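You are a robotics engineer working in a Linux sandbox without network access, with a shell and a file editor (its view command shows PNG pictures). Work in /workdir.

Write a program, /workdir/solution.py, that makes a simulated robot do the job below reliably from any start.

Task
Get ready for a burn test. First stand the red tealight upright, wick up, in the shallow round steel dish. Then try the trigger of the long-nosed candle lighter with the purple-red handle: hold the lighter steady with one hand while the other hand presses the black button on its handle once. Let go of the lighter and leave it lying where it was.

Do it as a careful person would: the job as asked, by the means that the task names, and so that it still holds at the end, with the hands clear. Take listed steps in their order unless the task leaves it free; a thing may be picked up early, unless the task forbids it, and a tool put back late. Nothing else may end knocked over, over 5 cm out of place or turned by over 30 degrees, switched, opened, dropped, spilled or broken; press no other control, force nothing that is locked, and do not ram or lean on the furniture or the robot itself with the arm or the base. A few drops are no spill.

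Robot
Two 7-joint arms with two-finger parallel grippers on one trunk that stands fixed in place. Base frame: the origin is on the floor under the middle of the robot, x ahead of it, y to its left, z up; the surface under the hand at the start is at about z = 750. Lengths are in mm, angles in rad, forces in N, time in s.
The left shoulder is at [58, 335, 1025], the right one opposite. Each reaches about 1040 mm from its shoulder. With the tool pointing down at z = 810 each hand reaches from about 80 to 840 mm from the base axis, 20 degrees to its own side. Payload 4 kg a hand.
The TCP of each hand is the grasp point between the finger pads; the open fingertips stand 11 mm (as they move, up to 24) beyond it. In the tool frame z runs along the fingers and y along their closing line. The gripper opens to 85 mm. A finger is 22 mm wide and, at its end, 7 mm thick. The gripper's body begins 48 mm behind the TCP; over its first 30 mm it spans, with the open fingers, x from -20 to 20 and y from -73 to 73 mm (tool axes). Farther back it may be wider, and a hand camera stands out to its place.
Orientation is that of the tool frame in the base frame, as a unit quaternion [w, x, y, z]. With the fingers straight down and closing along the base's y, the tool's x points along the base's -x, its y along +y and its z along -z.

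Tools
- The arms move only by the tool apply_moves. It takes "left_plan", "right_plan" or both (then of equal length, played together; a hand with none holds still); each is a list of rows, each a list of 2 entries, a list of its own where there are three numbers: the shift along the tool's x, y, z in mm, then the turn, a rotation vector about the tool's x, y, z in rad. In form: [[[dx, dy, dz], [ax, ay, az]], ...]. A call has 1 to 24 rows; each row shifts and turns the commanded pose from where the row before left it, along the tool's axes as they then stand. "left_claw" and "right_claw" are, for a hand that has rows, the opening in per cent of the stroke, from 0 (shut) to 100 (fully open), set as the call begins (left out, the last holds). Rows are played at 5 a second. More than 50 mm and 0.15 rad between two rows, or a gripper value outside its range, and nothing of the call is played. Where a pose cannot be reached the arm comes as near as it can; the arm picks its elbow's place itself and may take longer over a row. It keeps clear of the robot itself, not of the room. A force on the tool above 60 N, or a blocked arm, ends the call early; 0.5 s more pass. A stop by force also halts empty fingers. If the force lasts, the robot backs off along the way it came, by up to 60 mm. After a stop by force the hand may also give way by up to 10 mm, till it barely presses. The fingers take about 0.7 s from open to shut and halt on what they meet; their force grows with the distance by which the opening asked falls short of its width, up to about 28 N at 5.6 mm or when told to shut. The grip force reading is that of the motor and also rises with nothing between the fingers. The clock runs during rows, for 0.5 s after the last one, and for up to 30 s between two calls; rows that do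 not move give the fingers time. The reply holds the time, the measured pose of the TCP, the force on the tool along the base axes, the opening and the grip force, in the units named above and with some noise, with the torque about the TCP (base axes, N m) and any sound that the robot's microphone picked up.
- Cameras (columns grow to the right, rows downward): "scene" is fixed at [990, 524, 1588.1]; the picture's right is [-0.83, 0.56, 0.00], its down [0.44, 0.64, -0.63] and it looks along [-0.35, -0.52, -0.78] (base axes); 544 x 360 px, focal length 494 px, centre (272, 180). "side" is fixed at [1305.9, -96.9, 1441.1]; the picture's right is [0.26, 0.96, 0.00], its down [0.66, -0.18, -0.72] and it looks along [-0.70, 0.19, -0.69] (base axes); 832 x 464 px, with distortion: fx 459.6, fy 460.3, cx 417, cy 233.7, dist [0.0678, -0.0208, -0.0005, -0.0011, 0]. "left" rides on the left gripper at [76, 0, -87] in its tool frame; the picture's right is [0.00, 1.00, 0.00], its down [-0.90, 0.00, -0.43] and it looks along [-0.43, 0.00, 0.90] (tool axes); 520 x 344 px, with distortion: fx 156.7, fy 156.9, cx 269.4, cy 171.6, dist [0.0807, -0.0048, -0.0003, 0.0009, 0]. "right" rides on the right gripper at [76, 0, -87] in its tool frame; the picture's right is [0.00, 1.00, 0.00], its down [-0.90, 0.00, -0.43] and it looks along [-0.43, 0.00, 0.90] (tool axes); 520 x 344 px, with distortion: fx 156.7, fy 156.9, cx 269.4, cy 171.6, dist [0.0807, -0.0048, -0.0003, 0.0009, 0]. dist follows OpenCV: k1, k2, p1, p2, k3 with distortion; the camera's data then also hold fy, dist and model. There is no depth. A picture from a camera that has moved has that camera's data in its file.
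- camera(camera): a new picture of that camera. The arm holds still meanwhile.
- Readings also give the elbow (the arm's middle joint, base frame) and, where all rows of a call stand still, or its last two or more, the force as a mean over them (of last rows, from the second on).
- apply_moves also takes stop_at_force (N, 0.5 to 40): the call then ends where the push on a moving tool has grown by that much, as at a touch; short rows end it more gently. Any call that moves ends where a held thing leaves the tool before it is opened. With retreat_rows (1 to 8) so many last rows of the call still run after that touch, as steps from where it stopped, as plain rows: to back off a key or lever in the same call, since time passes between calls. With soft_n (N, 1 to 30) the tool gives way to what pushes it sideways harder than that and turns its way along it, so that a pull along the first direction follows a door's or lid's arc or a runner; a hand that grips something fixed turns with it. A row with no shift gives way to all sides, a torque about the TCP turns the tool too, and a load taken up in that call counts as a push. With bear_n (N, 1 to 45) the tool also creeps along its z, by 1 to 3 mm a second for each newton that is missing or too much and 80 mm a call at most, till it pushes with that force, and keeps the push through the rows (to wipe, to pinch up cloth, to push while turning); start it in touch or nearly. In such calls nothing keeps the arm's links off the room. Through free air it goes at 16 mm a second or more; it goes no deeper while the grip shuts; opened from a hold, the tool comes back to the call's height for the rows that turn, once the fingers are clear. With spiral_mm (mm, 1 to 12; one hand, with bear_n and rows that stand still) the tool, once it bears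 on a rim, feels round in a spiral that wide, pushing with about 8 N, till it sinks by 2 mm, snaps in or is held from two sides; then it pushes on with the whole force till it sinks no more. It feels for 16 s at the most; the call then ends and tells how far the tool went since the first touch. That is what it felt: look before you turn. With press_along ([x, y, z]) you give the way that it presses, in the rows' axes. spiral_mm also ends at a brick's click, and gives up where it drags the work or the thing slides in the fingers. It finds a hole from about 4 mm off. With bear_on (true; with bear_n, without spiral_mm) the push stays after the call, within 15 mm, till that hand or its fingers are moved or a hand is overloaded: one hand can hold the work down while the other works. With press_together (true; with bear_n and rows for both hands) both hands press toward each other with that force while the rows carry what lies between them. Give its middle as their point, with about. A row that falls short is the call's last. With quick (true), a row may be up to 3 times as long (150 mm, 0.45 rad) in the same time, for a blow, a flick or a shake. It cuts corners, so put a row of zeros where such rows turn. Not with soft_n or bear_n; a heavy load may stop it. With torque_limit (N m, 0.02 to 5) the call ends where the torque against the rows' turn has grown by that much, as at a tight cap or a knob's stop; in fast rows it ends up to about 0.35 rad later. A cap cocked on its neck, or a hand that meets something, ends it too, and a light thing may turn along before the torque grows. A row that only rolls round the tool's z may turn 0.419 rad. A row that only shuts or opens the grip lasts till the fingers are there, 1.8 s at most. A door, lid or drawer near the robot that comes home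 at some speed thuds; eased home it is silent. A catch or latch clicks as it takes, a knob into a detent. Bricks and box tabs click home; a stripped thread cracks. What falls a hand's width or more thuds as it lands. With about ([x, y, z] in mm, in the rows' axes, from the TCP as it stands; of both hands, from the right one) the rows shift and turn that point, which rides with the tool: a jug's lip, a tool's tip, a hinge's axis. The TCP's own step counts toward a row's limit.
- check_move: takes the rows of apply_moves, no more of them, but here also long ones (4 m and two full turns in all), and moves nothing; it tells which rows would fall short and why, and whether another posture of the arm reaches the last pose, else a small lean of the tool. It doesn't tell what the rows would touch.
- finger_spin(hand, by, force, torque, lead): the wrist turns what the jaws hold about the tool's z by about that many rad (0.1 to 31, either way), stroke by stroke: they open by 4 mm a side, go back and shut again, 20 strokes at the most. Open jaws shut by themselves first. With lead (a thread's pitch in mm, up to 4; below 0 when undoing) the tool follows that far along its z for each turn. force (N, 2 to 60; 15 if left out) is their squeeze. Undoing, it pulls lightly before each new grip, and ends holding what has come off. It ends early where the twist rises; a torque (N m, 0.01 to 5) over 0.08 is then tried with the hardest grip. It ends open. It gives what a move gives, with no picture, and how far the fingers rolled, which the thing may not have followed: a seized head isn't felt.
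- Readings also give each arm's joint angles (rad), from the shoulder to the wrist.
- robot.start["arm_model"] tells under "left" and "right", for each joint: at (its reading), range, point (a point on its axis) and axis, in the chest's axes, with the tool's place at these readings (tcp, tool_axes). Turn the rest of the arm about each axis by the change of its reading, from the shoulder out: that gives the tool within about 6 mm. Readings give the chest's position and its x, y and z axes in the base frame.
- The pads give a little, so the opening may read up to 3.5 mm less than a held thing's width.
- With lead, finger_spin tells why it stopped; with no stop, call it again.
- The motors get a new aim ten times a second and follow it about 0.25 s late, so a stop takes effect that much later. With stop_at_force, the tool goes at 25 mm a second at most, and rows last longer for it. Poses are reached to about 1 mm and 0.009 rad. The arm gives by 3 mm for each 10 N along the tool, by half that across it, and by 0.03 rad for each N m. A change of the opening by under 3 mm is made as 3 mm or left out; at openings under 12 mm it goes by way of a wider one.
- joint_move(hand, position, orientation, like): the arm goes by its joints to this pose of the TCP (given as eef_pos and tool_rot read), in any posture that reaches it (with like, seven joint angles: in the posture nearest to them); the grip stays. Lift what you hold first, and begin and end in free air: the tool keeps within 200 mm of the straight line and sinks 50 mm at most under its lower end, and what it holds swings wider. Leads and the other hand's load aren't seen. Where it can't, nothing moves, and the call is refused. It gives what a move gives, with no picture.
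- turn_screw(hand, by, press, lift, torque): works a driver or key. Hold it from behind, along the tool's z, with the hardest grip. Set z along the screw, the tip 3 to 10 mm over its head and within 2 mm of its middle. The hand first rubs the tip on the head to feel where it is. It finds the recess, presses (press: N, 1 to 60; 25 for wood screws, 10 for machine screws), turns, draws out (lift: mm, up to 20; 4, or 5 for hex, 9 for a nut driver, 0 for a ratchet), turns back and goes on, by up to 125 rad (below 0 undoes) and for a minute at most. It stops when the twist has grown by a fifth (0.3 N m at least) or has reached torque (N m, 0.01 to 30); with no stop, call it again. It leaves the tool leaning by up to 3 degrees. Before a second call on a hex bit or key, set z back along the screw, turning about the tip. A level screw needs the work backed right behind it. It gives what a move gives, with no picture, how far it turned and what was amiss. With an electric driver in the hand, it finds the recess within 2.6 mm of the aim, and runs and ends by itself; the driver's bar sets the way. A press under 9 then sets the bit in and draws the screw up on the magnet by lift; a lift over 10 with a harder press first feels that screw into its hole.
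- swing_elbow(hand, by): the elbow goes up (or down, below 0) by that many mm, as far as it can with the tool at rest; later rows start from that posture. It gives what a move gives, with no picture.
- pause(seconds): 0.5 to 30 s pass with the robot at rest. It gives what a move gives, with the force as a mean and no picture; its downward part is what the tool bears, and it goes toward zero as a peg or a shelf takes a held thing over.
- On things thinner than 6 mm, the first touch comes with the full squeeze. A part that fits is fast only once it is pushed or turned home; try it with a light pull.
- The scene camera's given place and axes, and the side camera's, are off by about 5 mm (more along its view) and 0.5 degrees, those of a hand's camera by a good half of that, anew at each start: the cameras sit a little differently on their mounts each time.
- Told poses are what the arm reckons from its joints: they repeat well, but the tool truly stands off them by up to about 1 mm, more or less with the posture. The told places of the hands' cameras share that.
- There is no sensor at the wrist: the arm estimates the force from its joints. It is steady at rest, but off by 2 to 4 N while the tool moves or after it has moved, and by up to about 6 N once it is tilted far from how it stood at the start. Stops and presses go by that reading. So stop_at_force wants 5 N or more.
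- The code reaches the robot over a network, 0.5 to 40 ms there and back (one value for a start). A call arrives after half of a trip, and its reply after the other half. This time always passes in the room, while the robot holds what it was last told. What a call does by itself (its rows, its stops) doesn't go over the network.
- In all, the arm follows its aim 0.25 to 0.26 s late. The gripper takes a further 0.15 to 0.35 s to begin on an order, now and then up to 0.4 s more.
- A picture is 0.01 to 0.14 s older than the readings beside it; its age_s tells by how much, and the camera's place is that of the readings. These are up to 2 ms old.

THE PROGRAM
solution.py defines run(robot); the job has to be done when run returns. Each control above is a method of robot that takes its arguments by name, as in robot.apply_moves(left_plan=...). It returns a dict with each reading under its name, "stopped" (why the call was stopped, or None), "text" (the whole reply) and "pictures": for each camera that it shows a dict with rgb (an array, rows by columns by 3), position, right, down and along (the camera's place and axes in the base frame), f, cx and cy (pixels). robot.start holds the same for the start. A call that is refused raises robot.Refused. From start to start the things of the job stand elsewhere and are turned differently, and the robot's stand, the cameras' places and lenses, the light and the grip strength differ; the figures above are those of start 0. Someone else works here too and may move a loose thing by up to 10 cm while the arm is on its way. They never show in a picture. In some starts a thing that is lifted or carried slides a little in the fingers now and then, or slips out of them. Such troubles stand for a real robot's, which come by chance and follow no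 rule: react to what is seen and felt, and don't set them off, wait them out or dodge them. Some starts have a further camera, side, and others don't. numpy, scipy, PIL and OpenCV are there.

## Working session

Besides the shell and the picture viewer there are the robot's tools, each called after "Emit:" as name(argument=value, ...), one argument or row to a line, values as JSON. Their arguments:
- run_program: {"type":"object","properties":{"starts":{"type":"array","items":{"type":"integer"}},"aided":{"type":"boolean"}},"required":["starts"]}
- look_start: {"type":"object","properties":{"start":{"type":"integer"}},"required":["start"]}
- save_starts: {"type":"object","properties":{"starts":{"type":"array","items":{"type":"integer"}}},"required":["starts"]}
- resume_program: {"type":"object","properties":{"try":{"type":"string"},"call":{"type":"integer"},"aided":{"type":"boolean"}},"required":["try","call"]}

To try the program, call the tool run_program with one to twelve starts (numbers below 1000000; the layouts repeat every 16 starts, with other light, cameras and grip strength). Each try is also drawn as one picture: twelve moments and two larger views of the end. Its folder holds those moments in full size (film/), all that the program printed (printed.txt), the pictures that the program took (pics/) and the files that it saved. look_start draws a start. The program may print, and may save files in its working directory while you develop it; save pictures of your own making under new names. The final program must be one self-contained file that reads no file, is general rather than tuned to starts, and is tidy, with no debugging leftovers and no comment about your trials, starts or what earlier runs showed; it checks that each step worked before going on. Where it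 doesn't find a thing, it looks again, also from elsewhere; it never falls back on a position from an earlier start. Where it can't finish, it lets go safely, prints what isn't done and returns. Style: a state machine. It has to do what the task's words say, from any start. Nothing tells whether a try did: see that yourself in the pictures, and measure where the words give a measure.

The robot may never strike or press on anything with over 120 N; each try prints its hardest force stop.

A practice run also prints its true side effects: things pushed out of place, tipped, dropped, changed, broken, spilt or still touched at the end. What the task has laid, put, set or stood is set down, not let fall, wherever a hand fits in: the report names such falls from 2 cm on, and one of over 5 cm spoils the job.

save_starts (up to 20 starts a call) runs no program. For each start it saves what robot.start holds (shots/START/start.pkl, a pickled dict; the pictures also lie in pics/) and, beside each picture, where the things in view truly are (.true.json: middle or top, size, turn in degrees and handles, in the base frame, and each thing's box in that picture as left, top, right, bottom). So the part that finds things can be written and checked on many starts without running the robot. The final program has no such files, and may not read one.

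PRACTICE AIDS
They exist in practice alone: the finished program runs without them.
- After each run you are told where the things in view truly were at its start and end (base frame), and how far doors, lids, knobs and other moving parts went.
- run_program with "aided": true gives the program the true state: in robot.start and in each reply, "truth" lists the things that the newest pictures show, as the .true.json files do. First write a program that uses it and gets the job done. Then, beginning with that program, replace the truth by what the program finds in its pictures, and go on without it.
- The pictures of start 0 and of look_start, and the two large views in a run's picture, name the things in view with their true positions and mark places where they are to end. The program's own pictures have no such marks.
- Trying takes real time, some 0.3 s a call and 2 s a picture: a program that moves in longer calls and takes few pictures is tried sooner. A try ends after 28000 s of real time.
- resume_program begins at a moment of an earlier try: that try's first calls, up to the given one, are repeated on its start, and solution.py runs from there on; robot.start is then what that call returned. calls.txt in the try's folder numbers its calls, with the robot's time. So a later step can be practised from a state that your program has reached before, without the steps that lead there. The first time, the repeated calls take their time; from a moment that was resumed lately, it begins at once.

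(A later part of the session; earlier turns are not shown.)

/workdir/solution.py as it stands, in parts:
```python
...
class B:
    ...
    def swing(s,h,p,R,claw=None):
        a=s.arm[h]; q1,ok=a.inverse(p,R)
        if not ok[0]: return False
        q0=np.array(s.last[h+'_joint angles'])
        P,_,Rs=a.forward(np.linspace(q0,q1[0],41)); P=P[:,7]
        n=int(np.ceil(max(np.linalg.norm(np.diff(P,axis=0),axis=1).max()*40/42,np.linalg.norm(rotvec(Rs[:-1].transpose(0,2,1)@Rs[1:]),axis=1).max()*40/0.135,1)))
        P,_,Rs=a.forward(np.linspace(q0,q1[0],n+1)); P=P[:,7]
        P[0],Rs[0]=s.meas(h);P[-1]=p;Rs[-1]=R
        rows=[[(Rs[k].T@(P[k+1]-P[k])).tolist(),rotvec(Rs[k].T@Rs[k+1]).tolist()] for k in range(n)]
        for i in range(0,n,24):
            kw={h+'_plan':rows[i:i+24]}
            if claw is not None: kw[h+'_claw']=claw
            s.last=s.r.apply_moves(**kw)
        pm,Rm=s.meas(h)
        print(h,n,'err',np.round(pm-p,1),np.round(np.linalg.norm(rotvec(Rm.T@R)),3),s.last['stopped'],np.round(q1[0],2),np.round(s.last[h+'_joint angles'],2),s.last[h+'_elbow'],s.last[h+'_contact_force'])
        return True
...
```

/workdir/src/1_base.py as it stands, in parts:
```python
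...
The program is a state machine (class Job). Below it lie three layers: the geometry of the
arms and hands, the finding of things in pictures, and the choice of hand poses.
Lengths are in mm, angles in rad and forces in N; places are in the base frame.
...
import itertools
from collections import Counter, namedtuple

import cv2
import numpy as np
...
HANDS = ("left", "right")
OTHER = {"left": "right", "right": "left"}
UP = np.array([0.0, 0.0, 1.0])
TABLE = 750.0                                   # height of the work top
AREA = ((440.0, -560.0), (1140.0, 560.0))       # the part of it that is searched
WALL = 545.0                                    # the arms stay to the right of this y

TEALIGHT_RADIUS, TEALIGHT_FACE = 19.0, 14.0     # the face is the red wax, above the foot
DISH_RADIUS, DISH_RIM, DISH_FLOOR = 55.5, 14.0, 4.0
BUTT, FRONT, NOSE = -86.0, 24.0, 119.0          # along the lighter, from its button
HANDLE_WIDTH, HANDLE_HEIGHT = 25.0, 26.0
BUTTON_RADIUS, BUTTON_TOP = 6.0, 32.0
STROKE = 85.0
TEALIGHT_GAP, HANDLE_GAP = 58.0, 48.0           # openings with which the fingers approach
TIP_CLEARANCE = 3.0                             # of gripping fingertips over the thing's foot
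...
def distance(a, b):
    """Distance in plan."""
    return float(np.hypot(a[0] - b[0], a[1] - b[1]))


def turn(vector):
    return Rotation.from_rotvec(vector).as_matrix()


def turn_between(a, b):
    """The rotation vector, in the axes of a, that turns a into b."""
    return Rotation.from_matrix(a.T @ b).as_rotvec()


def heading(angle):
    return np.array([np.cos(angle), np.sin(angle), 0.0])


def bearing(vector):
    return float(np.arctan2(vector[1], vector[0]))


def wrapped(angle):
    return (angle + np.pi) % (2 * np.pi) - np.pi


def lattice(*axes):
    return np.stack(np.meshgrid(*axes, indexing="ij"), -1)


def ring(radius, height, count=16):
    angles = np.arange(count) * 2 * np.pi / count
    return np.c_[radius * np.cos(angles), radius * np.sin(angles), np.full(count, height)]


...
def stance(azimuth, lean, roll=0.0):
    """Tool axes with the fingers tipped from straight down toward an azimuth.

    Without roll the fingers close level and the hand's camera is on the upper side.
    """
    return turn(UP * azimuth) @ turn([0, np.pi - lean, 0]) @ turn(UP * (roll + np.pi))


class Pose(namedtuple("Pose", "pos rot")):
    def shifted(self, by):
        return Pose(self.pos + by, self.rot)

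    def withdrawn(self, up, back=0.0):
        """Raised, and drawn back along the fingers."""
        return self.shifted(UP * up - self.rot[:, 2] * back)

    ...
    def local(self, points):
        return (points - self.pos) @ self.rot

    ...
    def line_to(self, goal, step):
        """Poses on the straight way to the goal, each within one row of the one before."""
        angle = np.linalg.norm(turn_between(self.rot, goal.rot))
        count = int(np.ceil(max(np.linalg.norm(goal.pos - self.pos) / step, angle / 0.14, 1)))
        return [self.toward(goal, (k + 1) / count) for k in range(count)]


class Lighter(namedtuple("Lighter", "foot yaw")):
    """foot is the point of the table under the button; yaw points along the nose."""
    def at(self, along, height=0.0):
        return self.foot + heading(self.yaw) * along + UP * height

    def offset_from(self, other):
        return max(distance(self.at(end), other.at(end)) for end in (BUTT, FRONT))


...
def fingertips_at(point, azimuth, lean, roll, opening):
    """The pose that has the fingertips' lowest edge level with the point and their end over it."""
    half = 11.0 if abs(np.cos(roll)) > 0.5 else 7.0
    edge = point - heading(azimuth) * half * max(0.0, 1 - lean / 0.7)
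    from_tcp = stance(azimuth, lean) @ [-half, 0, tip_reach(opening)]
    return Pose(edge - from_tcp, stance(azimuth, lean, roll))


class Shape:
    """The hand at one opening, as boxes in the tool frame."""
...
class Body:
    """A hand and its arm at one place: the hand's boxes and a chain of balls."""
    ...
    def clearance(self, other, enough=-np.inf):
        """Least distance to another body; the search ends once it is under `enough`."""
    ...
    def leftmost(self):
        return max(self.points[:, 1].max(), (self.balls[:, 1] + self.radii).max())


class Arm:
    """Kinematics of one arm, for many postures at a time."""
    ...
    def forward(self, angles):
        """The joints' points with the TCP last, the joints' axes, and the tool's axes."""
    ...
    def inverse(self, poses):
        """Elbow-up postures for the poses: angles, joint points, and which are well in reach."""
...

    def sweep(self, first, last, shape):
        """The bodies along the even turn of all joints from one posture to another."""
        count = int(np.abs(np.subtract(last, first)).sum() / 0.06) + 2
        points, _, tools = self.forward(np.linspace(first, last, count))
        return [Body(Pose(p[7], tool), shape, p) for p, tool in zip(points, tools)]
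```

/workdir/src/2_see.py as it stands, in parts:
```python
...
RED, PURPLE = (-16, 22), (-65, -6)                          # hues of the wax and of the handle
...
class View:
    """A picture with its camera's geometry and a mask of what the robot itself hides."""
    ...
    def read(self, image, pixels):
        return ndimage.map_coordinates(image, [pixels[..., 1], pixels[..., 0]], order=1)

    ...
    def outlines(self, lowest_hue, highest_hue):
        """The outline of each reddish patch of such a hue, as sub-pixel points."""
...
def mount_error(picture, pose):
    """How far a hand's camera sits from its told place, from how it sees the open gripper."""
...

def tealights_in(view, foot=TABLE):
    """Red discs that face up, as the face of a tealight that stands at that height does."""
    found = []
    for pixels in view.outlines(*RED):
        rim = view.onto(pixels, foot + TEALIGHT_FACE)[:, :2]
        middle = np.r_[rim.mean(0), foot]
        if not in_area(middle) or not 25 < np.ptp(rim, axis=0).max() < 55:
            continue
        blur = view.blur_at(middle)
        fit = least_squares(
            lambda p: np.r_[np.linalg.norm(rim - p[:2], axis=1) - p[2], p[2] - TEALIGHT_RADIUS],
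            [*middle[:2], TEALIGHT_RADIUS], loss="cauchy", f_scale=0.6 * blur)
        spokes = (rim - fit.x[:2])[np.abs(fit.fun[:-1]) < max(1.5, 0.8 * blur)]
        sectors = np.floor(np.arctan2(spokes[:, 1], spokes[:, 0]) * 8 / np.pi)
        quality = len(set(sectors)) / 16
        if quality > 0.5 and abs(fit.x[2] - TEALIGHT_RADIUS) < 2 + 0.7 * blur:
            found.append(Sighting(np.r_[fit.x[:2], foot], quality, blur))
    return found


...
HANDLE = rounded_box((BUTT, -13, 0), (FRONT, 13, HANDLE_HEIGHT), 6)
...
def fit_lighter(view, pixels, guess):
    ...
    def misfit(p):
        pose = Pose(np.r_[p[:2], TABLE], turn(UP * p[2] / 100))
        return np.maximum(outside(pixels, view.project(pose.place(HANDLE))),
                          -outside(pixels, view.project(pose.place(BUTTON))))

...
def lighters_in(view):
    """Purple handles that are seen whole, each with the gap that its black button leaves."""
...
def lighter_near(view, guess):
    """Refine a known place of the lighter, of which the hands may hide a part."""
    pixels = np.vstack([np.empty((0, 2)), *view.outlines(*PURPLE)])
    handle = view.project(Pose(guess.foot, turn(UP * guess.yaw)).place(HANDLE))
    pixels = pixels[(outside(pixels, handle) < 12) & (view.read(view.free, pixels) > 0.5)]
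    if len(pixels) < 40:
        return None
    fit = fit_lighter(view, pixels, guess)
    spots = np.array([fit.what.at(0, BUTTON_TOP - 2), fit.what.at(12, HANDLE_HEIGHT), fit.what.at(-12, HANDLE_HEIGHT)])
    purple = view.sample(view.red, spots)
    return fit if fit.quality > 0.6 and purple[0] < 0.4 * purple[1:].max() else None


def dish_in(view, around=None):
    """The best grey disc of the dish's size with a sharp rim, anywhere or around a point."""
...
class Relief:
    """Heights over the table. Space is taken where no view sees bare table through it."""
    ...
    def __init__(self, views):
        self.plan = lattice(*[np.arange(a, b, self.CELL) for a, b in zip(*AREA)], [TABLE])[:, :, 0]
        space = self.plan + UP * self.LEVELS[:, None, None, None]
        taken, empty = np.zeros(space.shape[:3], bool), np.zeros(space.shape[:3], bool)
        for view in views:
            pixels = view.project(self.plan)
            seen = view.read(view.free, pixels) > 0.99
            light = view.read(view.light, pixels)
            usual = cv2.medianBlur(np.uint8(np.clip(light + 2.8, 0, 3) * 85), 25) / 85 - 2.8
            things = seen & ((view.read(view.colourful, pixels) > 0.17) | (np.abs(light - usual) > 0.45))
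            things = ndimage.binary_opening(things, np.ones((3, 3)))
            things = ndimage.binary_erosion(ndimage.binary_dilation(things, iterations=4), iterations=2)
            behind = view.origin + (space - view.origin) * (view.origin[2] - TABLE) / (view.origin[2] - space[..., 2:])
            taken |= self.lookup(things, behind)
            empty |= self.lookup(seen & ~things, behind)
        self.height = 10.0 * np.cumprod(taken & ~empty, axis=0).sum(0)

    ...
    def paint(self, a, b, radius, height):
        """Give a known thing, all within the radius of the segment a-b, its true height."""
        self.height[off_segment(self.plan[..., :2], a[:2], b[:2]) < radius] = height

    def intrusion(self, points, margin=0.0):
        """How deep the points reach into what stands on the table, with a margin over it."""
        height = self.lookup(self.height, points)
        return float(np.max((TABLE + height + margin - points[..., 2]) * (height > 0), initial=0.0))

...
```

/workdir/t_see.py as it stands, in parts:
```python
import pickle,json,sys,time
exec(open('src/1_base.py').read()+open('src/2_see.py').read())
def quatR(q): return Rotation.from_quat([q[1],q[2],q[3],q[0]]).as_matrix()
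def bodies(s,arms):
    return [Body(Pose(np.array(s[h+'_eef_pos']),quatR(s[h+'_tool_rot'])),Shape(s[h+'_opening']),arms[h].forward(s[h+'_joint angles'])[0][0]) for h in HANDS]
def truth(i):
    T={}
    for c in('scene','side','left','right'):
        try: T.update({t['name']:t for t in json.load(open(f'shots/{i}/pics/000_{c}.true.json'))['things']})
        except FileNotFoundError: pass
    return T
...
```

```bash
cd /workdir && python3 - <<'EOF'
s=open('src/1_base.py').read()
s=s.replace("from collections import Counter, namedtuple\n","from collections import Counter, namedtuple\nfrom enum import Enum\n")
s=s.replace("""WALL = 545.0 """,
"""INBOARD = 660.0                                 # things are put aside no nearer than this x
WALL = 545.0 """)
s=s.replace('''def ring(radius''','''def cheapest(things, cost):
    return min(things, key=cost, default=None)


def ring(radius''')
s=s.replace('''    def offset_from(self, other):''','''    def pose(self):
        return Pose(self.foot, turn(UP * self.yaw))

    def offset_from(self, other):''')
open('src/1_base.py','w').write(s)

s=open('src/2_see.py').read()
s=s.replace("pose = Pose(np.r_[p[:2], TABLE], turn(UP * p[2] / 100))","pose = Lighter(np.r_[p[:2], TABLE], p[2] / 100).pose()")
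s=s.replace("Pose(guess.foot, turn(UP * guess.yaw)).place(HANDLE)","guess.pose().place(HANDLE)")
open('src/2_see.py','w').write(s)
EOF
cat > src/3_plan.py <<'EOF'


# ---------------------------------------------------------------- choosing poses

PARKS = {"left": Pose(np.array([560.0, 370.0, 1020.0]), stance(-0.3, 0.65)),
         "right": Pose(np.array([560.0, -370.0, 1020.0]), stance(0.3, 0.65))}
LOOKOUTS = [(hand, Pose(np.array([x, side * y, 980.0]), stance(side * azimuth, lean)))
            for x, y, azimuth, lean in ((760, 140, -0.2, 0.7), (520, 100, -0.4, 0.15), (740, 340, 0.0, 0.6))
            for hand, side in zip(HANDS, (1, -1))]


class Aim(namedtuple("Aim", "hand azimuth lean roll along", defaults=(0.0, 0.0))):
    """How a hand stands to the place that its fingertips go to."""

    def on_tealight(self, foot):
        return fingertips_at(foot + UP * TIP_CLEARANCE, self.azimuth, self.lean, self.roll, TEALIGHT_WIDTH)

    def on_handle(self, lighter):
        """Here the azimuth counts from the lighter's nose, and along from its button."""
        return fingertips_at(lighter.at(self.along, TIP_CLEARANCE + 1), self.azimuth + lighter.yaw,
                             self.lean, self.roll, HANDLE_WIDTH)

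    def on_button(self, lighter):
        return fingertips_at(lighter.at(0, BUTTON_TOP), self.azimuth, self.lean, self.roll, 0.0)


Option = namedtuple("Option", "cost aim body hovering")     # hovering: the joint angles at hover()


def hover(pose):
    """From where a hand looks at its work before it goes down to it."""
    return pose.withdrawn(30, 60)


class Planner:
    """Chooses hand poses that are in easy reach and clear of things and of the other arm."""

    def __init__(self, arms, relief):
        self.arms, self.relief = arms, relief
        self.parked = {hand: arms[hand].inverse([PARKS[hand]])[0][0] for hand in HANDS}

    def is_clear(self, bodies, other):
        """Whether a hand's way keeps off the wall, what stands on the table and the other arm."""
        wall = max(WALL, bodies[0].leftmost() + 40)
        return all(body.leftmost() < wall and body.points[:, 2].min() > TABLE + BUTTON_TOP + 4
                   and self.relief.intrusion(body.points) == 0
                   and body.clearance(other, 6) >= 6 for body in bodies)

    def comes_from_park(self, option, other=None):
        """Whether the hand can swing in from its park, past the other hand (parked, if not given)."""
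        hand = option.aim.hand
        other = other or self.arms[OTHER[hand]].body(self.parked[OTHER[hand]], Shape(STROKE))
        return self.is_clear(self.arms[hand].sweep(self.parked[hand], option.hovering, option.body.shape), other)

    def rated(self, wishes, opening, width):
        """The feasible ones of (cost, aim, pose), cheapest first; strain and closeness add cost."""
        costs, aims, poses = zip(*wishes)
        arm = self.arms[aims[0].hand]
        angles, joints, reached = arm.inverse(poses)
        hovering, _, hovers = arm.inverse([hover(pose) for pose in poses])
        opened, shut = Shape(opening), Shape(width)
        behind_fingers = shut.points[:, 2] < -40
        options = []
        for k in np.flatnonzero(reached & hovers & (np.abs(angles - hovering).max(1) < 1)):
            body = Body(poses[k], shut, joints[k])
            if body.leftmost() < WALL and body.points[behind_fingers, 2].min() > TABLE + 18:
                stretch = max(0.0, 0.7 - min(angles[k, 3], hovering[k, 3]))
                straight_wrist = max(0.0, 0.35 - angles[k, 5])
                closeness = self.relief.closeness(poses[k].place(opened.points))
                cost = costs[k] + 6 * stretch ** 2 + 3 * straight_wrist ** 2 + closeness
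                options.append(Option(cost, aims[k], body, hovering[k]))
        return sorted(options, key=lambda option: option.cost)

    def best_take(self, takes, puts, kept):
        """The aim that takes a thing best, if it must be put down with kept(aim) unchanged."""
        put_costs = {kept(put.aim): put.cost for put in reversed(puts)}
        takes = [take for take in takes if kept(take.aim) in put_costs]
        takes.sort(key=lambda take: take.cost + put_costs[kept(take.aim)])
        return next((take.aim for take in takes[:40] if self.comes_from_park(take)), None)

    # The tealight

    def tealight_options(self, hand, foot, leans):
        outward = bearing(foot - self.arms[hand].shoulder)
        wishes = []
        for lean, aside in itertools.product(leans, np.linspace(-1.5, 1.5, 13)):
            aim = Aim(hand, outward + aside, lean)
            wishes.append((0.5 * lean ** 2 + 0.05 * aside ** 2, aim, aim.on_tealight(foot)))
        return self.rated(wishes, TEALIGHT_GAP, TEALIGHT_GAP)

    def tealight_grip(self, tealight, goal):
        """The aim with which one hand can take the tealight and then stand it at the goal."""
        takes, puts = ([option for hand in HANDS for option in self.tealight_options(hand, foot, np.linspace(0, 1, 11))]
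                       for foot in (tealight, goal))
        return self.best_take(takes, puts, lambda aim: (aim.hand, aim.lean))

    def set_down(self, grip, goal):
        """The aim at the goal; with the lean of the grip, the tealight stays upright."""
        best = cheapest(self.tealight_options(grip.hand, goal, [grip.lean]),
                        lambda put: put.cost + 0.03 * abs(put.aim.azimuth - grip.azimuth))
        return best and best.aim

    def free_spot(self):
        """A bare place of the table that is in easy reach of both hands."""
        spots = lattice(INBOARD + np.arange(20, 200, 20), np.arange(-200, 201, 20), [TABLE]).reshape(-1, 3)
        around = np.vstack([ring(radius, 0.0) for radius in (10, 25, 40, 55)])
        return cheapest([spot for spot in spots if self.relief.intrusion(spot + around) == 0],
                        lambda spot: max(distance(spot, arm.shoulder) for arm in self.arms.values()))

    def tealight_way(self, hand, start, end):
        """The corners of a low way round what is tall; or else of one over it."""
        points = Shape(TEALIGHT_WIDTH + 14).points
        for limit in np.arange(max(start.pos[0], end.pos[0], INBOARD), INBOARD - 1, -30):
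            corners = [start, *[pose.shifted([min(0, limit - pose.pos[0]), 0, 0]) for pose in (start, end)], end]
            way = [pose for a, b in zip(corners, corners[1:]) for pose in a.line_to(b, 15)]
            if (all(self.relief.intrusion(pose.place(points), 4) == 0 for pose in way)
                    and self.arms[hand].inverse(way)[2].all()):
                return corners
        return [start.withdrawn(50), end.withdrawn(50)]

    # The lighter

    def handle_options(self, hand, lighter, alongs):
        """Grips across the handle; the hand leans only along it, so that the pads lie flat."""
        wishes = []
        for along, azimuth, lean, roll in itertools.product(alongs, (0.0, np.pi), np.linspace(0, 0.96, 9), (0.0, np.pi)):
            if lean > 0 or roll == 0:
                aim = Aim(hand, azimuth, lean, roll, along)
                cost = abs(along - alongs[0]) / 300 + 0.4 * lean ** 2 + 0.5 * lean * np.sin(roll / 2)
                wishes.append((cost, aim, aim.on_handle(lighter)))
        return self.rated(wishes, HANDLE_GAP, HANDLE_WIDTH)

    def press_options(self, hand, lighter):
        outward = bearing(lighter.foot - self.arms[hand].shoulder)
        wishes = []
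        for lean, aside, roll in itertools.product(np.linspace(0, 0.9, 7), np.radians(np.arange(-180, 180, 20)),
                                                   np.arange(4) * np.pi / 2):
            if (lean > 0 or roll == 0) and (lean < 0.5 or abs(np.sin(roll)) < 0.5):
                aim = Aim(hand, outward + aside, lean, roll)
                wishes.append((lean ** 2 + 0.5 * lean * np.sin(roll / 2), aim, aim.on_button(lighter)))
        return self.rated(wishes, 0.0, 0.0)

    def can_press(self, press, holder, margin):
        return press.body.clearance(holder, margin) >= margin and self.comes_from_park(press, holder)

    def lighter_hold(self, lighter, dearest):
        """The hold on the handle that leaves the other hand the best way to the button."""
        pairs = [(hold, press) for hand in HANDS
                 for hold, press in itertools.product(self.handle_options(hand, lighter, (-68.0, -52.0)),
                                                      self.press_options(OTHER[hand], lighter))
                 if hold.cost + press.cost < dearest]
        pairs.sort(key=lambda pair: pair[0].cost + pair[1].cost)
        return next((hold.aim for hold, press in pairs
                     if self.can_press(press, hold.body, 14) and self.comes_from_park(hold)), None)

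    def button_press(self, hand, lighter, holder):
        options = self.press_options(hand, lighter)
        return next((press.aim for margin in (12, 6) for press in options
                     if self.can_press(press, holder, margin)), None)

    def lighter_grip(self, lighter, goal):
        """The aim with which one hand can take the lighter and lay it at the goal."""
        takes, puts = ([option for hand in HANDS for option in self.handle_options(hand, place, (-25.0, -50.0, -5.0))]
                       for place in (lighter, goal))
        return self.best_take(takes, puts, lambda aim: aim)

    def lighter_lift(self, lighter, goal):
        """The least lift with which the lighter passes over all that stands on its way."""
        underside = lattice(np.arange(BUTT - 15, NOSE + 20, 10), (-25, -10, 10, 25), [0]).reshape(-1, 3)
        way = [lighter.pose(), *lighter.pose().line_to(goal.pose(), 10)]
        return 6 + max(self.relief.intrusion(pose.place(underside)) for pose in way)

    def easier_place(self, lighter):
        """A near place for the lighter where both hands can get at it."""
        middle, places = (BUTT + FRONT) / 2, []
        room = lattice(np.arange(BUTT - 30, NOSE + 30, 10), np.arange(-40, 41, 10), [0]).reshape(-1, 3)
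        for dx, dy, swing in itertools.product(range(-160, 81, 40), range(-120, 121, 40), np.arange(-6, 7) * 0.3):
            yaw = wrapped(lighter.yaw + swing)
            place = Lighter(lighter.at(middle) + [dx, dy, 0] - heading(yaw) * middle, yaw)
            if (abs(yaw) < 1.6 and min(place.at(BUTT)[0], place.foot[0]) > INBOARD
                    and self.relief.intrusion(place.pose().place(room)) == 0):
                awkward = max(0, place.foot[0] - 720) / 100 + max(0, abs(yaw) - 1.3)
                lift = self.lighter_lift(lighter, place)
                places.append((awkward + np.hypot(dx, dy) / 400 + abs(swing) / 4 + lift / 50, place))
        places.sort(key=lambda place: place[0])
        return next((place for _, place in places[:40]
                     if self.lighter_grip(lighter, place) and self.lighter_hold(place, 1.0)), None)
EOF
python3 - <<'EOF'
import re
s=open('/workdir/src/1_base.py').read()
s=s.replace("TEALIGHT_RADIUS, TEALIGHT_FACE = 19.0, 14.0     # the face is the red wax, above the foot",
"TEALIGHT_WIDTH, TEALIGHT_FACE = 38.0, 14.0      # the face is the red wax, above the foot")
s=s.replace('''    def sweep(self, first, last, shape):''','''    def body(self, angles, shape):
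        points, _, tools = self.forward(angles)
        return Body(Pose(points[0, 7], tools[0]), shape, points[0])

    def sweep(self, first, last, shape):''')
open('/workdir/src/1_base.py','w').write(s)
s=open('/workdir/src/2_see.py').read()
s=s.replace("    found = []\n    for pixels in view.outlines(*RED):","    found, radius = [], TEALIGHT_WIDTH / 2\n    for pixels in view.outlines(*RED):").replace("TEALIGHT_RADIUS","radius")
open('/workdir/src/2_see.py','w').write(s)
EOF
cat > src/4_job.py <<'EOF'


# ---------------------------------------------------------------- moving

STILL = [[0.0, 0.0, 0.0], [0.0, 0.0, 0.0]]


class Setback(Exception):
    """A step did not work."""


def require(value, complaint):
    if value is None or value is False or value is np.False_:
        raise Setback(complaint)
    return value


class Rig:
    """The robot's readings, cameras and moves, in poses of the base frame."""

    def __init__(self, robot):
        self.robot, self.reading = robot, robot.start
        self.arms = {hand: Arm(hand, robot.start) for hand in HANDS}
        self.cameras = list(robot.start["pictures"])
        self.mounts = {}
        for hand in HANDS:
            shift, fit = mount_error(robot.start["pictures"][hand], self.pose(hand))
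            self.mounts[hand] = shift if fit > 0.55 else np.zeros(3)

    def pose(self, hand):
        w, x, y, z = self.reading[hand + "_tool_rot"]
        return Pose(np.array(self.reading[hand + "_eef_pos"]), Rotation.from_quat([x, y, z, w]).as_matrix())

    def opening(self, hand):
        return self.reading[hand + "_opening"]

    def angles(self, hand):
        return np.array(self.reading[hand + "_joint angles"])

    def push(self, hand):
        """How hard the hand pushes down."""
        return self.reading.get(hand + "_mean force", self.reading[hand + "_contact_force"])[2]

    def heard_click(self):
        return "click" in str(self.reading.get("heard"))

    def body(self, hand):
        return Body(self.pose(hand), Shape(self.opening(hand)), self.arms[hand].forward(self.angles(hand))[0][0])

    def look(self, camera):
        picture = self.robot.camera(camera=camera)["pictures"][camera]
        shift = self.pose(camera).rot @ self.mounts[camera] if camera in HANDS else 0.0
        return View(picture, shift, [self.body(hand) for hand in HANDS])

    def grip(self, hand, opening):
        claw = 100 * min(opening / STROKE, 1.0)
        self.reading = self.robot.apply_moves(**{hand + "_plan": [STILL], hand + "_claw": claw})

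    def play(self, hand, goals, step, **options):
        """Go straight from goal to goal, by rows of that step at most, and come to rest."""
        poses = [self.pose(hand)]
        for goal in goals:
            poses += poses[-1].line_to(goal, step)
        rows = [[a.local(b.pos).tolist(), turn_between(a.rot, b.rot).tolist()] for a, b in zip(poses, poses[1:])]
        for part in np.array_split(np.array(rows + [STILL] * 2), (len(rows) + 1) // 24 + 1):
            self.reading = self.robot.apply_moves(**{hand + "_plan": part.tolist()}, **options)
            if self.reading["stopped"]:
                return

    def move(self, hand, *goals, step=25.0):
        self.play(hand, goals, step)
        require(not self.reading["stopped"], f"the {hand} hand was stopped: {self.reading['stopped']}")
        require(np.linalg.norm(self.pose(hand).pos - goals[-1].pos) < 12, f"the {hand} hand fell short")

    def feel(self, hand, *goals, step=5.0, force=8.0):
        """Move until something is touched; gives the way that is left."""
        self.play(hand, goals, step, stop_at_force=force)
        return float(np.linalg.norm(self.pose(hand).pos - goals[-1].pos))


# ---------------------------------------------------------------- the job

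State = Enum("State", """PARK SURVEY SEARCH
                         REACH_TEALIGHT GRIP_TEALIGHT CARRY_TEALIGHT STAND_TEALIGHT CHECK_TEALIGHT
                         REACH_LIGHTER GRIP_LIGHTER SHIFT_LIGHTER REACH_BUTTON PRESS_BUTTON RELEASE_LIGHTER
                         RECOVER DONE GIVEN_UP""")

MOST_VISITS, MOST_SETBACKS = 14, 10
CARRY_HEIGHT = 40.0                 # of the tealight's foot: just over the lighter's button
HARDEST_PRESS = 48.0


def sharpest(sightings):
    best = cheapest(sightings, lambda seen: seen.blur / seen.quality ** 2)
    return best and best.what


def plainest(sightings):
    best = cheapest(sightings, lambda seen: 0.06 * seen.blur - seen.quality)
    return best and best.what


class Job:
    """The state machine. Each state is the method of its name, which gives the next state."""

    def __init__(self, robot):
        self.rig, self.troubles = Rig(robot), (Setback, robot.Refused)
        self.visits = Counter()
        self.views = []                                 # the pictures that tell what stands where
        self.tealight = self.dish = self.lighter = None
        self.aim = self.press = self.goal = None        # for the step in hand
        self.held = None                                # the width of what the aim's hand holds
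        self.home = None                                # where the lighter lay when it was first taken
        self.stood = self.pressed = self.clicked = False

    def run(self):
        state = State.PARK
        while state not in (State.DONE, State.GIVEN_UP):
            self.visits[state] += 1
            try:
                require(state is State.RECOVER or self.visits[state] <= MOST_VISITS, "tried too often")
                state = getattr(self, state.name.lower())()
            except self.troubles as trouble:
                print(f"{state.name}: {trouble}")
                state = State.RECOVER if self.visits[State.RECOVER] < MOST_SETBACKS + 3 else State.GIVEN_UP
        undone = [text for text, done in (("the tealight does not stand in the dish", self.stood),
                                          ("the lighter's button has not clicked", self.clicked),
                                          ("the lighter is not back in its place", self.lighter_is_home()))
                  if not done]
        print("Not done: " + "; ".join(undone) if undone else "Done.")

    # What the states share

    def lighter_is_home(self):
        return self.home is None or self.lighter.offset_from(self.home) < 20

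    def next_step(self):
        if not self.stood or distance(self.tealight, self.dish) > 40:
            return State.REACH_TEALIGHT
        return State.DONE if self.pressed and self.lighter_is_home() else State.REACH_LIGHTER

    def planner(self, taking=None):
        """A planner for the table as it was seen, less the thing that is to be taken."""
        relief = Relief(self.views)
        if self.lighter is not None:
            butt, front, nose = (self.lighter.at(along) for along in (BUTT, FRONT, NOSE))
            relief.paint(butt, nose, 32, 0)
        if self.dish is not None:
            relief.paint(self.dish, self.dish, DISH_RADIUS + 10, DISH_RIM)
            relief.paint(self.dish, self.dish, DISH_RADIUS - 8, 0)
        if self.tealight is not None:
            relief.paint(self.tealight, self.tealight, 32, 0)
            if taking != "tealight":
                relief.paint(self.tealight, self.tealight, TEALIGHT_WIDTH / 2 + 3, 28)
        if self.lighter is not None and taking != "lighter":
            relief.paint(front, nose, 8, 18)
            relief.paint(butt, front, 16, BUTTON_TOP)
        return Planner(self.rig.arms, relief)

    def way_to(self, hand, goal):
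        """The poses of an even swing of the joints to the goal, if that is clear."""
        arm = self.rig.arms[hand]
        bodies = arm.sweep(self.rig.angles(hand), arm.inverse([goal])[0][0], Shape(self.rig.opening(hand)))
        if self.planner().is_clear(bodies, self.rig.body(OTHER[hand])):
            return [body.pose for body in bodies[2:-1:2]] + [goal]
        return None

    def retire(self, hand):
        """Park a hand, first drawing it back as far as its swing needs."""
        for _ in range(4):
            if np.linalg.norm(self.rig.pose(hand).pos - PARKS[hand].pos) < 10:
                return
            way = self.way_to(hand, PARKS[hand]) or [self.rig.pose(hand).withdrawn(20, 35)]
            self.rig.move(hand, *way, step=40)
        require(way[-1] is PARKS[hand], f"the {hand} hand has no clear way back")

    def travel(self, hand, goal, opening):
        """Bring an empty hand to the goal, by way of its park if need be."""
        if self.held is None:
            self.retire(OTHER[hand])
        if abs(self.rig.opening(hand) - opening) > 4:
            self.rig.grip(hand, opening)
        way = self.way_to(hand, goal)
        if way is None:
            self.retire(hand)
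            way = require(self.way_to(hand, goal), f"the {hand} hand has no clear way")
        self.rig.move(hand, *way, step=40)

    def go_down(self, pose):
        """From hover() to a grip. The fingertips stay just off whatever the thing lies on."""
        left = self.rig.feel(self.aim.hand, pose.withdrawn(12, 12), pose)
        require(left < 8, "the fingers met something on their way down")
        return left + 2 if self.rig.reading["stopped"] else 0.0

    def take(self, pose, width):
        self.rig.feel(self.aim.hand, pose, step=3)
        self.rig.grip(self.aim.hand, width - 12)
        self.held = width
        self.check_hold()

    def check_hold(self):
        require(abs(self.rig.opening(self.aim.hand) - self.held + 1) < 5, "the hand does not hold the thing")

    def put_down(self, pose):
        """Lower what is held until it rests, let go of it and draw back to hover()."""
        hand = self.aim.hand
        self.rig.move(hand, pose.withdrawn(min(16, self.rig.pose(hand).pos[2] - pose.pos[2])))
        left = self.rig.feel(hand, pose.withdrawn(-1), step=1.5, force=6)
        self.check_hold()
        require(left < 11, "the thing came to rest too high")
        self.let_go()

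    def let_go(self):
        hand = self.aim.hand
        self.rig.grip(hand, self.held + 16)
        self.held = None
        pose = self.rig.pose(hand)
        self.rig.move(hand, pose.withdrawn(20), hover(pose), step=12)

    def see_tealight(self, view):
        """Update the tealight's place from a close picture; gives how far it was off."""
        foot = self.dish[2] if distance(self.tealight, self.dish) < DISH_RADIUS else TABLE
        seen = require(sharpest(tealights_in(view, foot)), "the tealight is not where it was seen")
        offset, self.tealight = distance(seen, self.tealight), seen
        return offset

    def see_lighter(self, view):
        """Update the lighter's place from a close picture; gives how far it was off."""
        near = lighter_near(view, self.lighter)
        seen = require(sharpest(lighters_in(view) + [near] * bool(near)), "the lighter is not where it was seen")
        offset, self.lighter = seen.offset_from(self.lighter), seen
        return offset

    # Finding the things

    def park(self):
        for hand in sorted(HANDS, key=lambda hand: self.way_to(hand, PARKS[hand]) is None):
            self.retire(hand)
        return State.SURVEY

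    def survey(self):
        self.views = [self.rig.look(camera) for camera in self.rig.cameras]
        return self.take_stock()

    def search(self):
        hand, lookout = LOOKOUTS[(self.visits[State.SEARCH] - 1) % len(LOOKOUTS)]
        self.travel(hand, lookout, STROKE)
        self.views += [self.rig.look(camera) for camera in self.rig.cameras if camera != OTHER[hand]]
        self.retire(hand)
        return self.take_stock()

    def take_stock(self):
        self.tealight = sharpest([seen for view in self.views for seen in tealights_in(view)])
        self.dish = plainest([seen for view in self.views for seen in dish_in(view)])
        lighter = sharpest([seen for view in self.views for seen in lighters_in(view)])
        self.lighter = lighter or self.lighter
        missing = [name for name, place in (("tealight", self.tealight), ("dish", self.dish), ("lighter", lighter))
                   if place is None]
        if missing:
            print("Looking for the " + " and the ".join(missing))
            return State.SEARCH
        return self.next_step()

    # The tealight

    def reach_tealight(self):
        planner = self.planner("tealight")
        self.goal = self.dish
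        self.aim = planner.tealight_grip(self.tealight, self.goal)
        if self.aim is None:                            # no one hand reaches both: hand it over by the table
            self.goal = require(planner.free_spot(), "there is no room to pass the tealight on")
            require(distance(self.goal, self.tealight) > 40, "the dish is out of reach")
            self.aim = require(planner.tealight_grip(self.tealight, self.goal), "the tealight is out of reach")
        self.travel(self.aim.hand, hover(self.aim.on_tealight(self.tealight)), TEALIGHT_GAP)
        if self.stood:
            return State.CHECK_TEALIGHT
        self.views.append(self.rig.look(self.aim.hand))
        return State.GRIP_TEALIGHT if self.see_tealight(self.views[-1]) < 12 else State.REACH_TEALIGHT

    def grip_tealight(self):
        higher = self.go_down(self.aim.on_tealight(self.tealight))
        require(self.see_tealight(self.rig.look(self.aim.hand)) < 9, "the tealight is not between the fingers")
        self.take(self.aim.on_tealight(self.tealight).withdrawn(higher), TEALIGHT_WIDTH)
        return State.CARRY_TEALIGHT

    def carry_tealight(self):
        hand, planner = self.aim.hand, self.planner("tealight")
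        self.aim = require(planner.set_down(self.aim, self.goal), "this hand does not reach the tealight's goal")
        above = self.aim.on_tealight(np.r_[self.goal[:2], TABLE + CARRY_HEIGHT])
        short = above.shifted(-heading(self.aim.azimuth) * 70 * np.sin(self.aim.lean))
        start = self.rig.pose(hand).withdrawn(above.pos[2] - self.rig.pose(hand).pos[2])
        self.rig.move(hand, *planner.tealight_way(hand, start, short), step=18)
        self.check_hold()
        if self.goal is not self.dish:
            return State.STAND_TEALIGHT
        seen = [seen for seen in dish_in(self.rig.look(hand), self.dish) if seen.quality > 0.5]
        close_up = bool(seen)
        if not close_up:
            seen = [seen for camera in self.rig.cameras if camera != hand for seen in dish_in(self.rig.look(camera))]
        dish = require(plainest(seen), "the dish is not where it was seen")
        offset = distance(dish, self.dish)
        if close_up or offset > 25:
            self.goal = self.dish = dish
        return State.STAND_TEALIGHT if offset <= 25 else State.CARRY_TEALIGHT

    def stand_tealight(self):
        pose = self.aim.on_tealight(self.goal)
        self.rig.move(self.aim.hand, pose.withdrawn(self.rig.pose(self.aim.hand).pos[2] - pose.pos[2]), step=18)
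        self.put_down(pose)
        self.tealight = self.goal
        return State.CHECK_TEALIGHT if self.goal is self.dish else State.PARK

    def check_tealight(self):
        self.stood = False
        self.views.append(self.rig.look(self.aim.hand))
        self.see_tealight(self.views[-1])
        seen = [seen.what for seen in dish_in(self.views[-1], self.dish) if seen.quality > 0.5]
        self.dish = seen[0] if seen else self.dish
        require(distance(self.tealight, self.dish) < 15, "the tealight is not in the middle of the dish")
        self.stood = True
        self.retire(self.aim.hand)
        return self.next_step()

    # The lighter

    def reach_lighter(self):
        planner = self.planner("lighter")
        self.goal = self.home if self.pressed else None
        if not self.pressed:
            self.aim = planner.lighter_hold(self.lighter, 1.5 if self.visits[State.REACH_BUTTON] < 2 else 0.9)
            if self.aim is None:
                self.goal = require(planner.easier_place(self.lighter), "two hands cannot get at the lighter")
        if self.goal:
            self.aim = require(planner.lighter_grip(self.lighter, self.goal), "the lighter is out of reach")
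        self.travel(self.aim.hand, hover(self.aim.on_handle(self.lighter)), HANDLE_GAP)
        self.views.append(self.rig.look(self.aim.hand))
        return State.GRIP_LIGHTER if self.see_lighter(self.views[-1]) < 12 else State.REACH_LIGHTER

    def grip_lighter(self):
        higher = self.go_down(self.aim.on_handle(self.lighter))
        require(self.see_lighter(self.rig.look(self.aim.hand)) < 10, "the lighter is not between the fingers")
        self.take(self.aim.on_handle(self.lighter).withdrawn(higher), HANDLE_WIDTH)
        self.home = self.home or self.lighter
        return State.SHIFT_LIGHTER if self.goal else State.REACH_BUTTON

    def shift_lighter(self):
        lift = self.planner("lighter").lighter_lift(self.lighter, self.goal)
        way = [self.lighter.pose(), *self.lighter.pose().line_to(self.goal.pose(), 20)]
        places = [Lighter(pose.pos, bearing(pose.rot[:, 0])) for pose in way]
        self.rig.move(self.aim.hand, *[self.aim.on_handle(place).withdrawn(lift) for place in places], step=12)
        self.put_down(self.aim.on_handle(self.goal))
        self.lighter = self.goal
        return State.PARK

    def reach_button(self):
        hand = OTHER[self.aim.hand]
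        self.press = require(self.planner("lighter").button_press(hand, self.lighter, self.rig.body(self.aim.hand)),
                             "the free hand cannot get at the button")
        self.travel(hand, hover(self.press.on_button(self.lighter)), 0.0)
        seen = lighter_near(self.rig.look(hand), self.lighter)
        if seen and seen.what.offset_from(self.lighter) < 10:
            self.lighter = self.lighter._replace(foot=(self.lighter.foot + seen.what.foot) / 2)
        self.check_hold()
        return State.PRESS_BUTTON

    def press_button(self):
        """Push down by small steps: past the click and on to the end of the stroke, then off."""
        hand, pose = self.press.hand, self.press.on_button(self.lighter)
        require(self.rig.feel(hand, pose.withdrawn(14, 10), pose.withdrawn(8)) < 4, "the pressing hand met something")
        self.rig.move(hand, pose.withdrawn(8))
        idle, enough, depth, missed = self.rig.push(hand), HARDEST_PRESS, 0.0, False
        while self.rig.push(hand) - idle < enough and depth < 45 and not missed and not self.rig.reading["stopped"]:
            self.rig.play(hand, [self.rig.pose(hand).withdrawn(-2.5)], 2.5)
            depth += 2.5
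            if self.rig.heard_click() and not self.clicked:
                self.pressed = self.clicked = True
                enough = min(enough, 1.4 * (self.rig.push(hand) - idle) + 2)
            missed = not self.clicked and pose.pos[2] - self.rig.pose(hand).pos[2] > 5.5
        self.pressed = not missed                       # what may have been a press is not repeated
        self.rig.play(hand, [self.rig.pose(hand).withdrawn(depth + 6)], 8.0)
        self.rig.move(hand, hover(pose), step=12)
        self.retire(hand)
        require(not missed, "the fingertips missed the button")
        return State.RELEASE_LIGHTER

    def release_lighter(self):
        self.let_go()
        return State.PARK

    # Setbacks

    def recover(self):
        """Take a held tealight back, or set down whatever is held; then start from a new look."""
        if self.held:
            hand = self.aim.hand
            self.retire(OTHER[hand])
            if self.rig.opening(hand) > self.held - 6:
                if self.held == TEALIGHT_WIDTH and self.goal is not self.tealight:
                    self.goal = self.tealight
                    return State.CARRY_TEALIGHT
                self.rig.feel(hand, self.rig.pose(hand).withdrawn(-150), step=3, force=6)
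            self.let_go()
        state = self.park()
        return state if self.visits[State.RECOVER] < MOST_SETBACKS else State.GIVEN_UP


def run(robot):
    Job(robot).run()
EOF
cat > debug.py <<'EOF'


# ---- practice only: log states, moves and errors against the truth
import time as _time
_log=open('log.txt','w')
def _w(*a): print(*a,file=_log,flush=True)
np.set_printoptions(precision=2,suppress=True,linewidth=200)
_T={}
class _Spy:
    def __init__(s,r): s.r=r; s.start=r.start; s.Refused=r.Refused; s.note(r.start)
    def note(s,x):
        for t in x.get('truth') or []: _T[t['name']]=t
    def apply_moves(s,**k):
        x=s.r.apply_moves(**k); s.note(x); h='left' if 'left_plan' in k else 'right'
        _w('   mv %.1f'%x['t'],h[0],len(k[h+'_plan']),{a:b for a,b in k.items() if 'plan' not in a},x[h+'_eef_pos'],'F',x.get(h+'_mean force',x[h+'_contact_force']),'op',x[h+'_opening'],'q',np.array(x[h+'_joint angles']),x['stopped'] or '',x.get('heard') or '',('btn',_T['lighter button'].get('now')) if _T.get('lighter button',{}).get('now') else '')
        return x
    def camera(s,**k):
        x=s.r.camera(**k); s.note(x); _w('   cam',k['camera']); return x
def _errs(j):
    o=''
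    if j.tealight is not None and 'tealight' in _T: o+=' T%s'%(j.tealight[:2]-_T['tealight']['centre'][:2])
    if j.dish is not None and 'burn dish' in _T: o+=' D%s'%(j.dish[:2]-_T['burn dish']['top'][:2])
    if j.lighter is not None and 'lighter button' in _T and 'candle lighter' in _T: o+=' L%s %.1f'%(j.lighter.foot[:2]-_T['lighter button']['centre'][:2],np.degrees(wrapped(j.lighter.yaw-np.radians(_T['candle lighter']['yaw']))))
    return o or ' T%s D%s L%s'%(j.tealight,j.dish,j.lighter and np.r_[j.lighter.foot[:2],np.degrees(j.lighter.yaw)])
def _wrap(name):
    f=getattr(Job,name)
    def g(j):
        _w(name.upper()); t=_time.process_time()
        try: r=f(j)
        except Exception as e: _w('  !! ',repr(e),_errs(j)); raise
        _w('  => %s %.1fs'%(r.name,_time.process_time()-t),_errs(j),(j.aim.hand,np.array(j.aim[1:])) if name.startswith(('reach','carry')) else '',(j.press.hand,np.array(j.press[1:])) if name=='reach_button' else '',j.goal if name=='reach_lighter' else '')
        return r
    setattr(Job,name,g)
for _s in State:
    if hasattr(Job,_s.name.lower()): _wrap(_s.name.lower())
def run(robot):
    Job(_Spy(robot)).run()
EOF
cat > build.sh <<'EOF'
#!/bin/sh
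cd /workdir
if [ "$1" = debug ]; then cat src/*.py debug.py > solution.py; else cat src/*.py > solution.py; fi
python3 -m py_compile solution.py && wc -l solution.py
EOF
chmod +x build.sh && ./build.sh debug
cat > t_plan.py <<'EOF'
exec(open('t_see.py').read().split("if __name__")[0]+open('src/3_plan.py').read()+open('src/4_job.py').read())
np.set_printoptions(precision=2,suppress=True,linewidth=150)
class Fake:
    Refused=KeyError
def job(i):
    s=pickle.load(open(f'shots/{i}/start.pkl','rb'));T=truth(i);f=Fake();f.start=s;j=Job(f)
    j.views=[View(s['pictures'][c],0,bodies(s,j.rig.arms)) for c in s['pictures']]
    j.tealight=np.r_[T['tealight']['centre'][:2],750];j.dish=np.array(T['burn dish']['top']);j.lighter=Lighter(np.r_[T['lighter button']['centre'][:2],750],np.radians(T['candle lighter']['yaw']))
    return j
for i in map(int,sys.argv[1:]):
    j=job(i);P=j.planner('tealight');g=P.tealight_grip(j.tealight,j.dish)
    o=f'{i:2d} '+' '.join(str(j.way_to(h,PARKS[h]) is not None)[0] for h in HANDS)
    if g:
        d=P.set_down(g,j.dish);w=P.tealight_way(g.hand,g.on_tealight(j.tealight).withdrawn(40),d.on_tealight(j.dish).withdrawn(36))
        o+=' %s lean %.1f az %.2f>%.2f way %d '%(g.hand[0],g.lean,g.azimuth,d.azimuth,len(w))
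    j.tealight=j.dish;P=j.planner('lighter');t=time.time();h=P.lighter_hold(j.lighter,1.5)
    if not h:
        e=P.easier_place(j.lighter)
        if e: g=P.lighter_grip(j.lighter,e);o+='| shift %s %.0f by %s %s lift %.0f'%(e.foot[:2],np.degrees(e.yaw),g.hand,np.array(g[1:]),P.lighter_lift(j.lighter,e));h=P.lighter_hold(e,1.5)
    if h: o+='| hold %s %s'%(h.hand,np.array(h[1:]))
    print(o,'%.1fs'%(time.time()-t),flush=True)
EOF
python3 t_plan.py $(seq 0 19)
```

```text
1184 solution.py
 0 T T r lean 0.7 az 0.57>0.30 way 4 | hold right [  0.     0.72   0.   -68.  ] 0.8s
 1 T T r lean 0.8 az 0.45>-0.06 way 4 | hold right [  0.     0.12   3.14 -68.  ] 0.6s
 2 T T r lean 0.4 az 0.74>-0.02 way 4 | hold left [  0.    0.6   0.  -68. ] 1.2s
 3 T T r lean 0.8 az 0.07>0.21 way 4 | hold right [  0.     0.96   0.   -68.  ] 0.8s
 4 T T r lean 0.9 az 0.30>0.01 way 2 | shift [ 713.6  -255.21] -71 by right [  3.14   0.     0.   -25.  ] lift 6| hold left [  0.     0.84   0.   -68.  ] 2.7s
 5 T T r lean 0.3 az 0.59>0.45 way 4 | hold right [  0.     0.96   0.   -68.  ] 0.8s
 6 T T r lean 0.8 az 0.92>0.06 way 4 | hold right [  0.     0.84   0.   -68.  ] 0.6s
 7 T T l lean 0.2 az -0.03>-0.59 way 4 | hold right [  0.     0.72   0.   -68.  ] 0.5s
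 8 T T l lean 0.0 az -0.33>-0.49 way 4 | shift [ 693.71 -171.47] -67 by right [  3.14   0.36   0.   -25.  ] lift 6| hold left [  0.     0.84   0.   -68.  ] 2.3s
 9 T T l lean 0.9 az 0.39>-0.69 way 4 | hold left [  0.     0.72   0.   -68.  ] 0.5s
10 T T r lean 0.5 az 0.76>0.08 way 4 | hold left [  0.     0.36   3.14 -68.  ] 0.7s
11 T T l lean 0.9 az -0.69>0.02 way 4 | hold left [  0.     0.72   0.   -68.  ] 0.7s
12 T T r lean 0.2 az 0.72>0.81 way 4 | shift [712.3 193.9] 76 by left [  3.14   0.12   0.   -25.  ] lift 6| hold right [  0.     0.84   0.   -68.  ] 2.2s
13 T T l lean 0.7 az 0.07>-0.45 way 4 | hold left [  3.14   0.12   0.   -68.  ] 1.2s
14 T T r lean 0.5 az 0.69>-0.12 way 4 | hold right [  0.     0.84   0.   -68.  ] 0.8s
15 T T r lean 0.6 az 1.09>0.57 way 4 | hold left [  0.     0.84   0.   -68.  ] 0.7s
16 T T r lean 0.7 az 0.57>0.30 way 4 | hold right [  0.     0.72   0.   -68.  ] 1.0s
17 T T r lean 0.9 az 0.70>-0.56 way 4 | hold right [  0.     0.12   3.14 -68.  ] 0.6s
18 T T r lean 0.4 az 0.74>-0.02 way 4 | hold left [  0.    0.6   0.  -68. ] 1.1s
19 T T r lean 0.9 az 1.07>0.46 way 4 | hold right [  0.     0.96   0.   -68.  ] 0.7s
```

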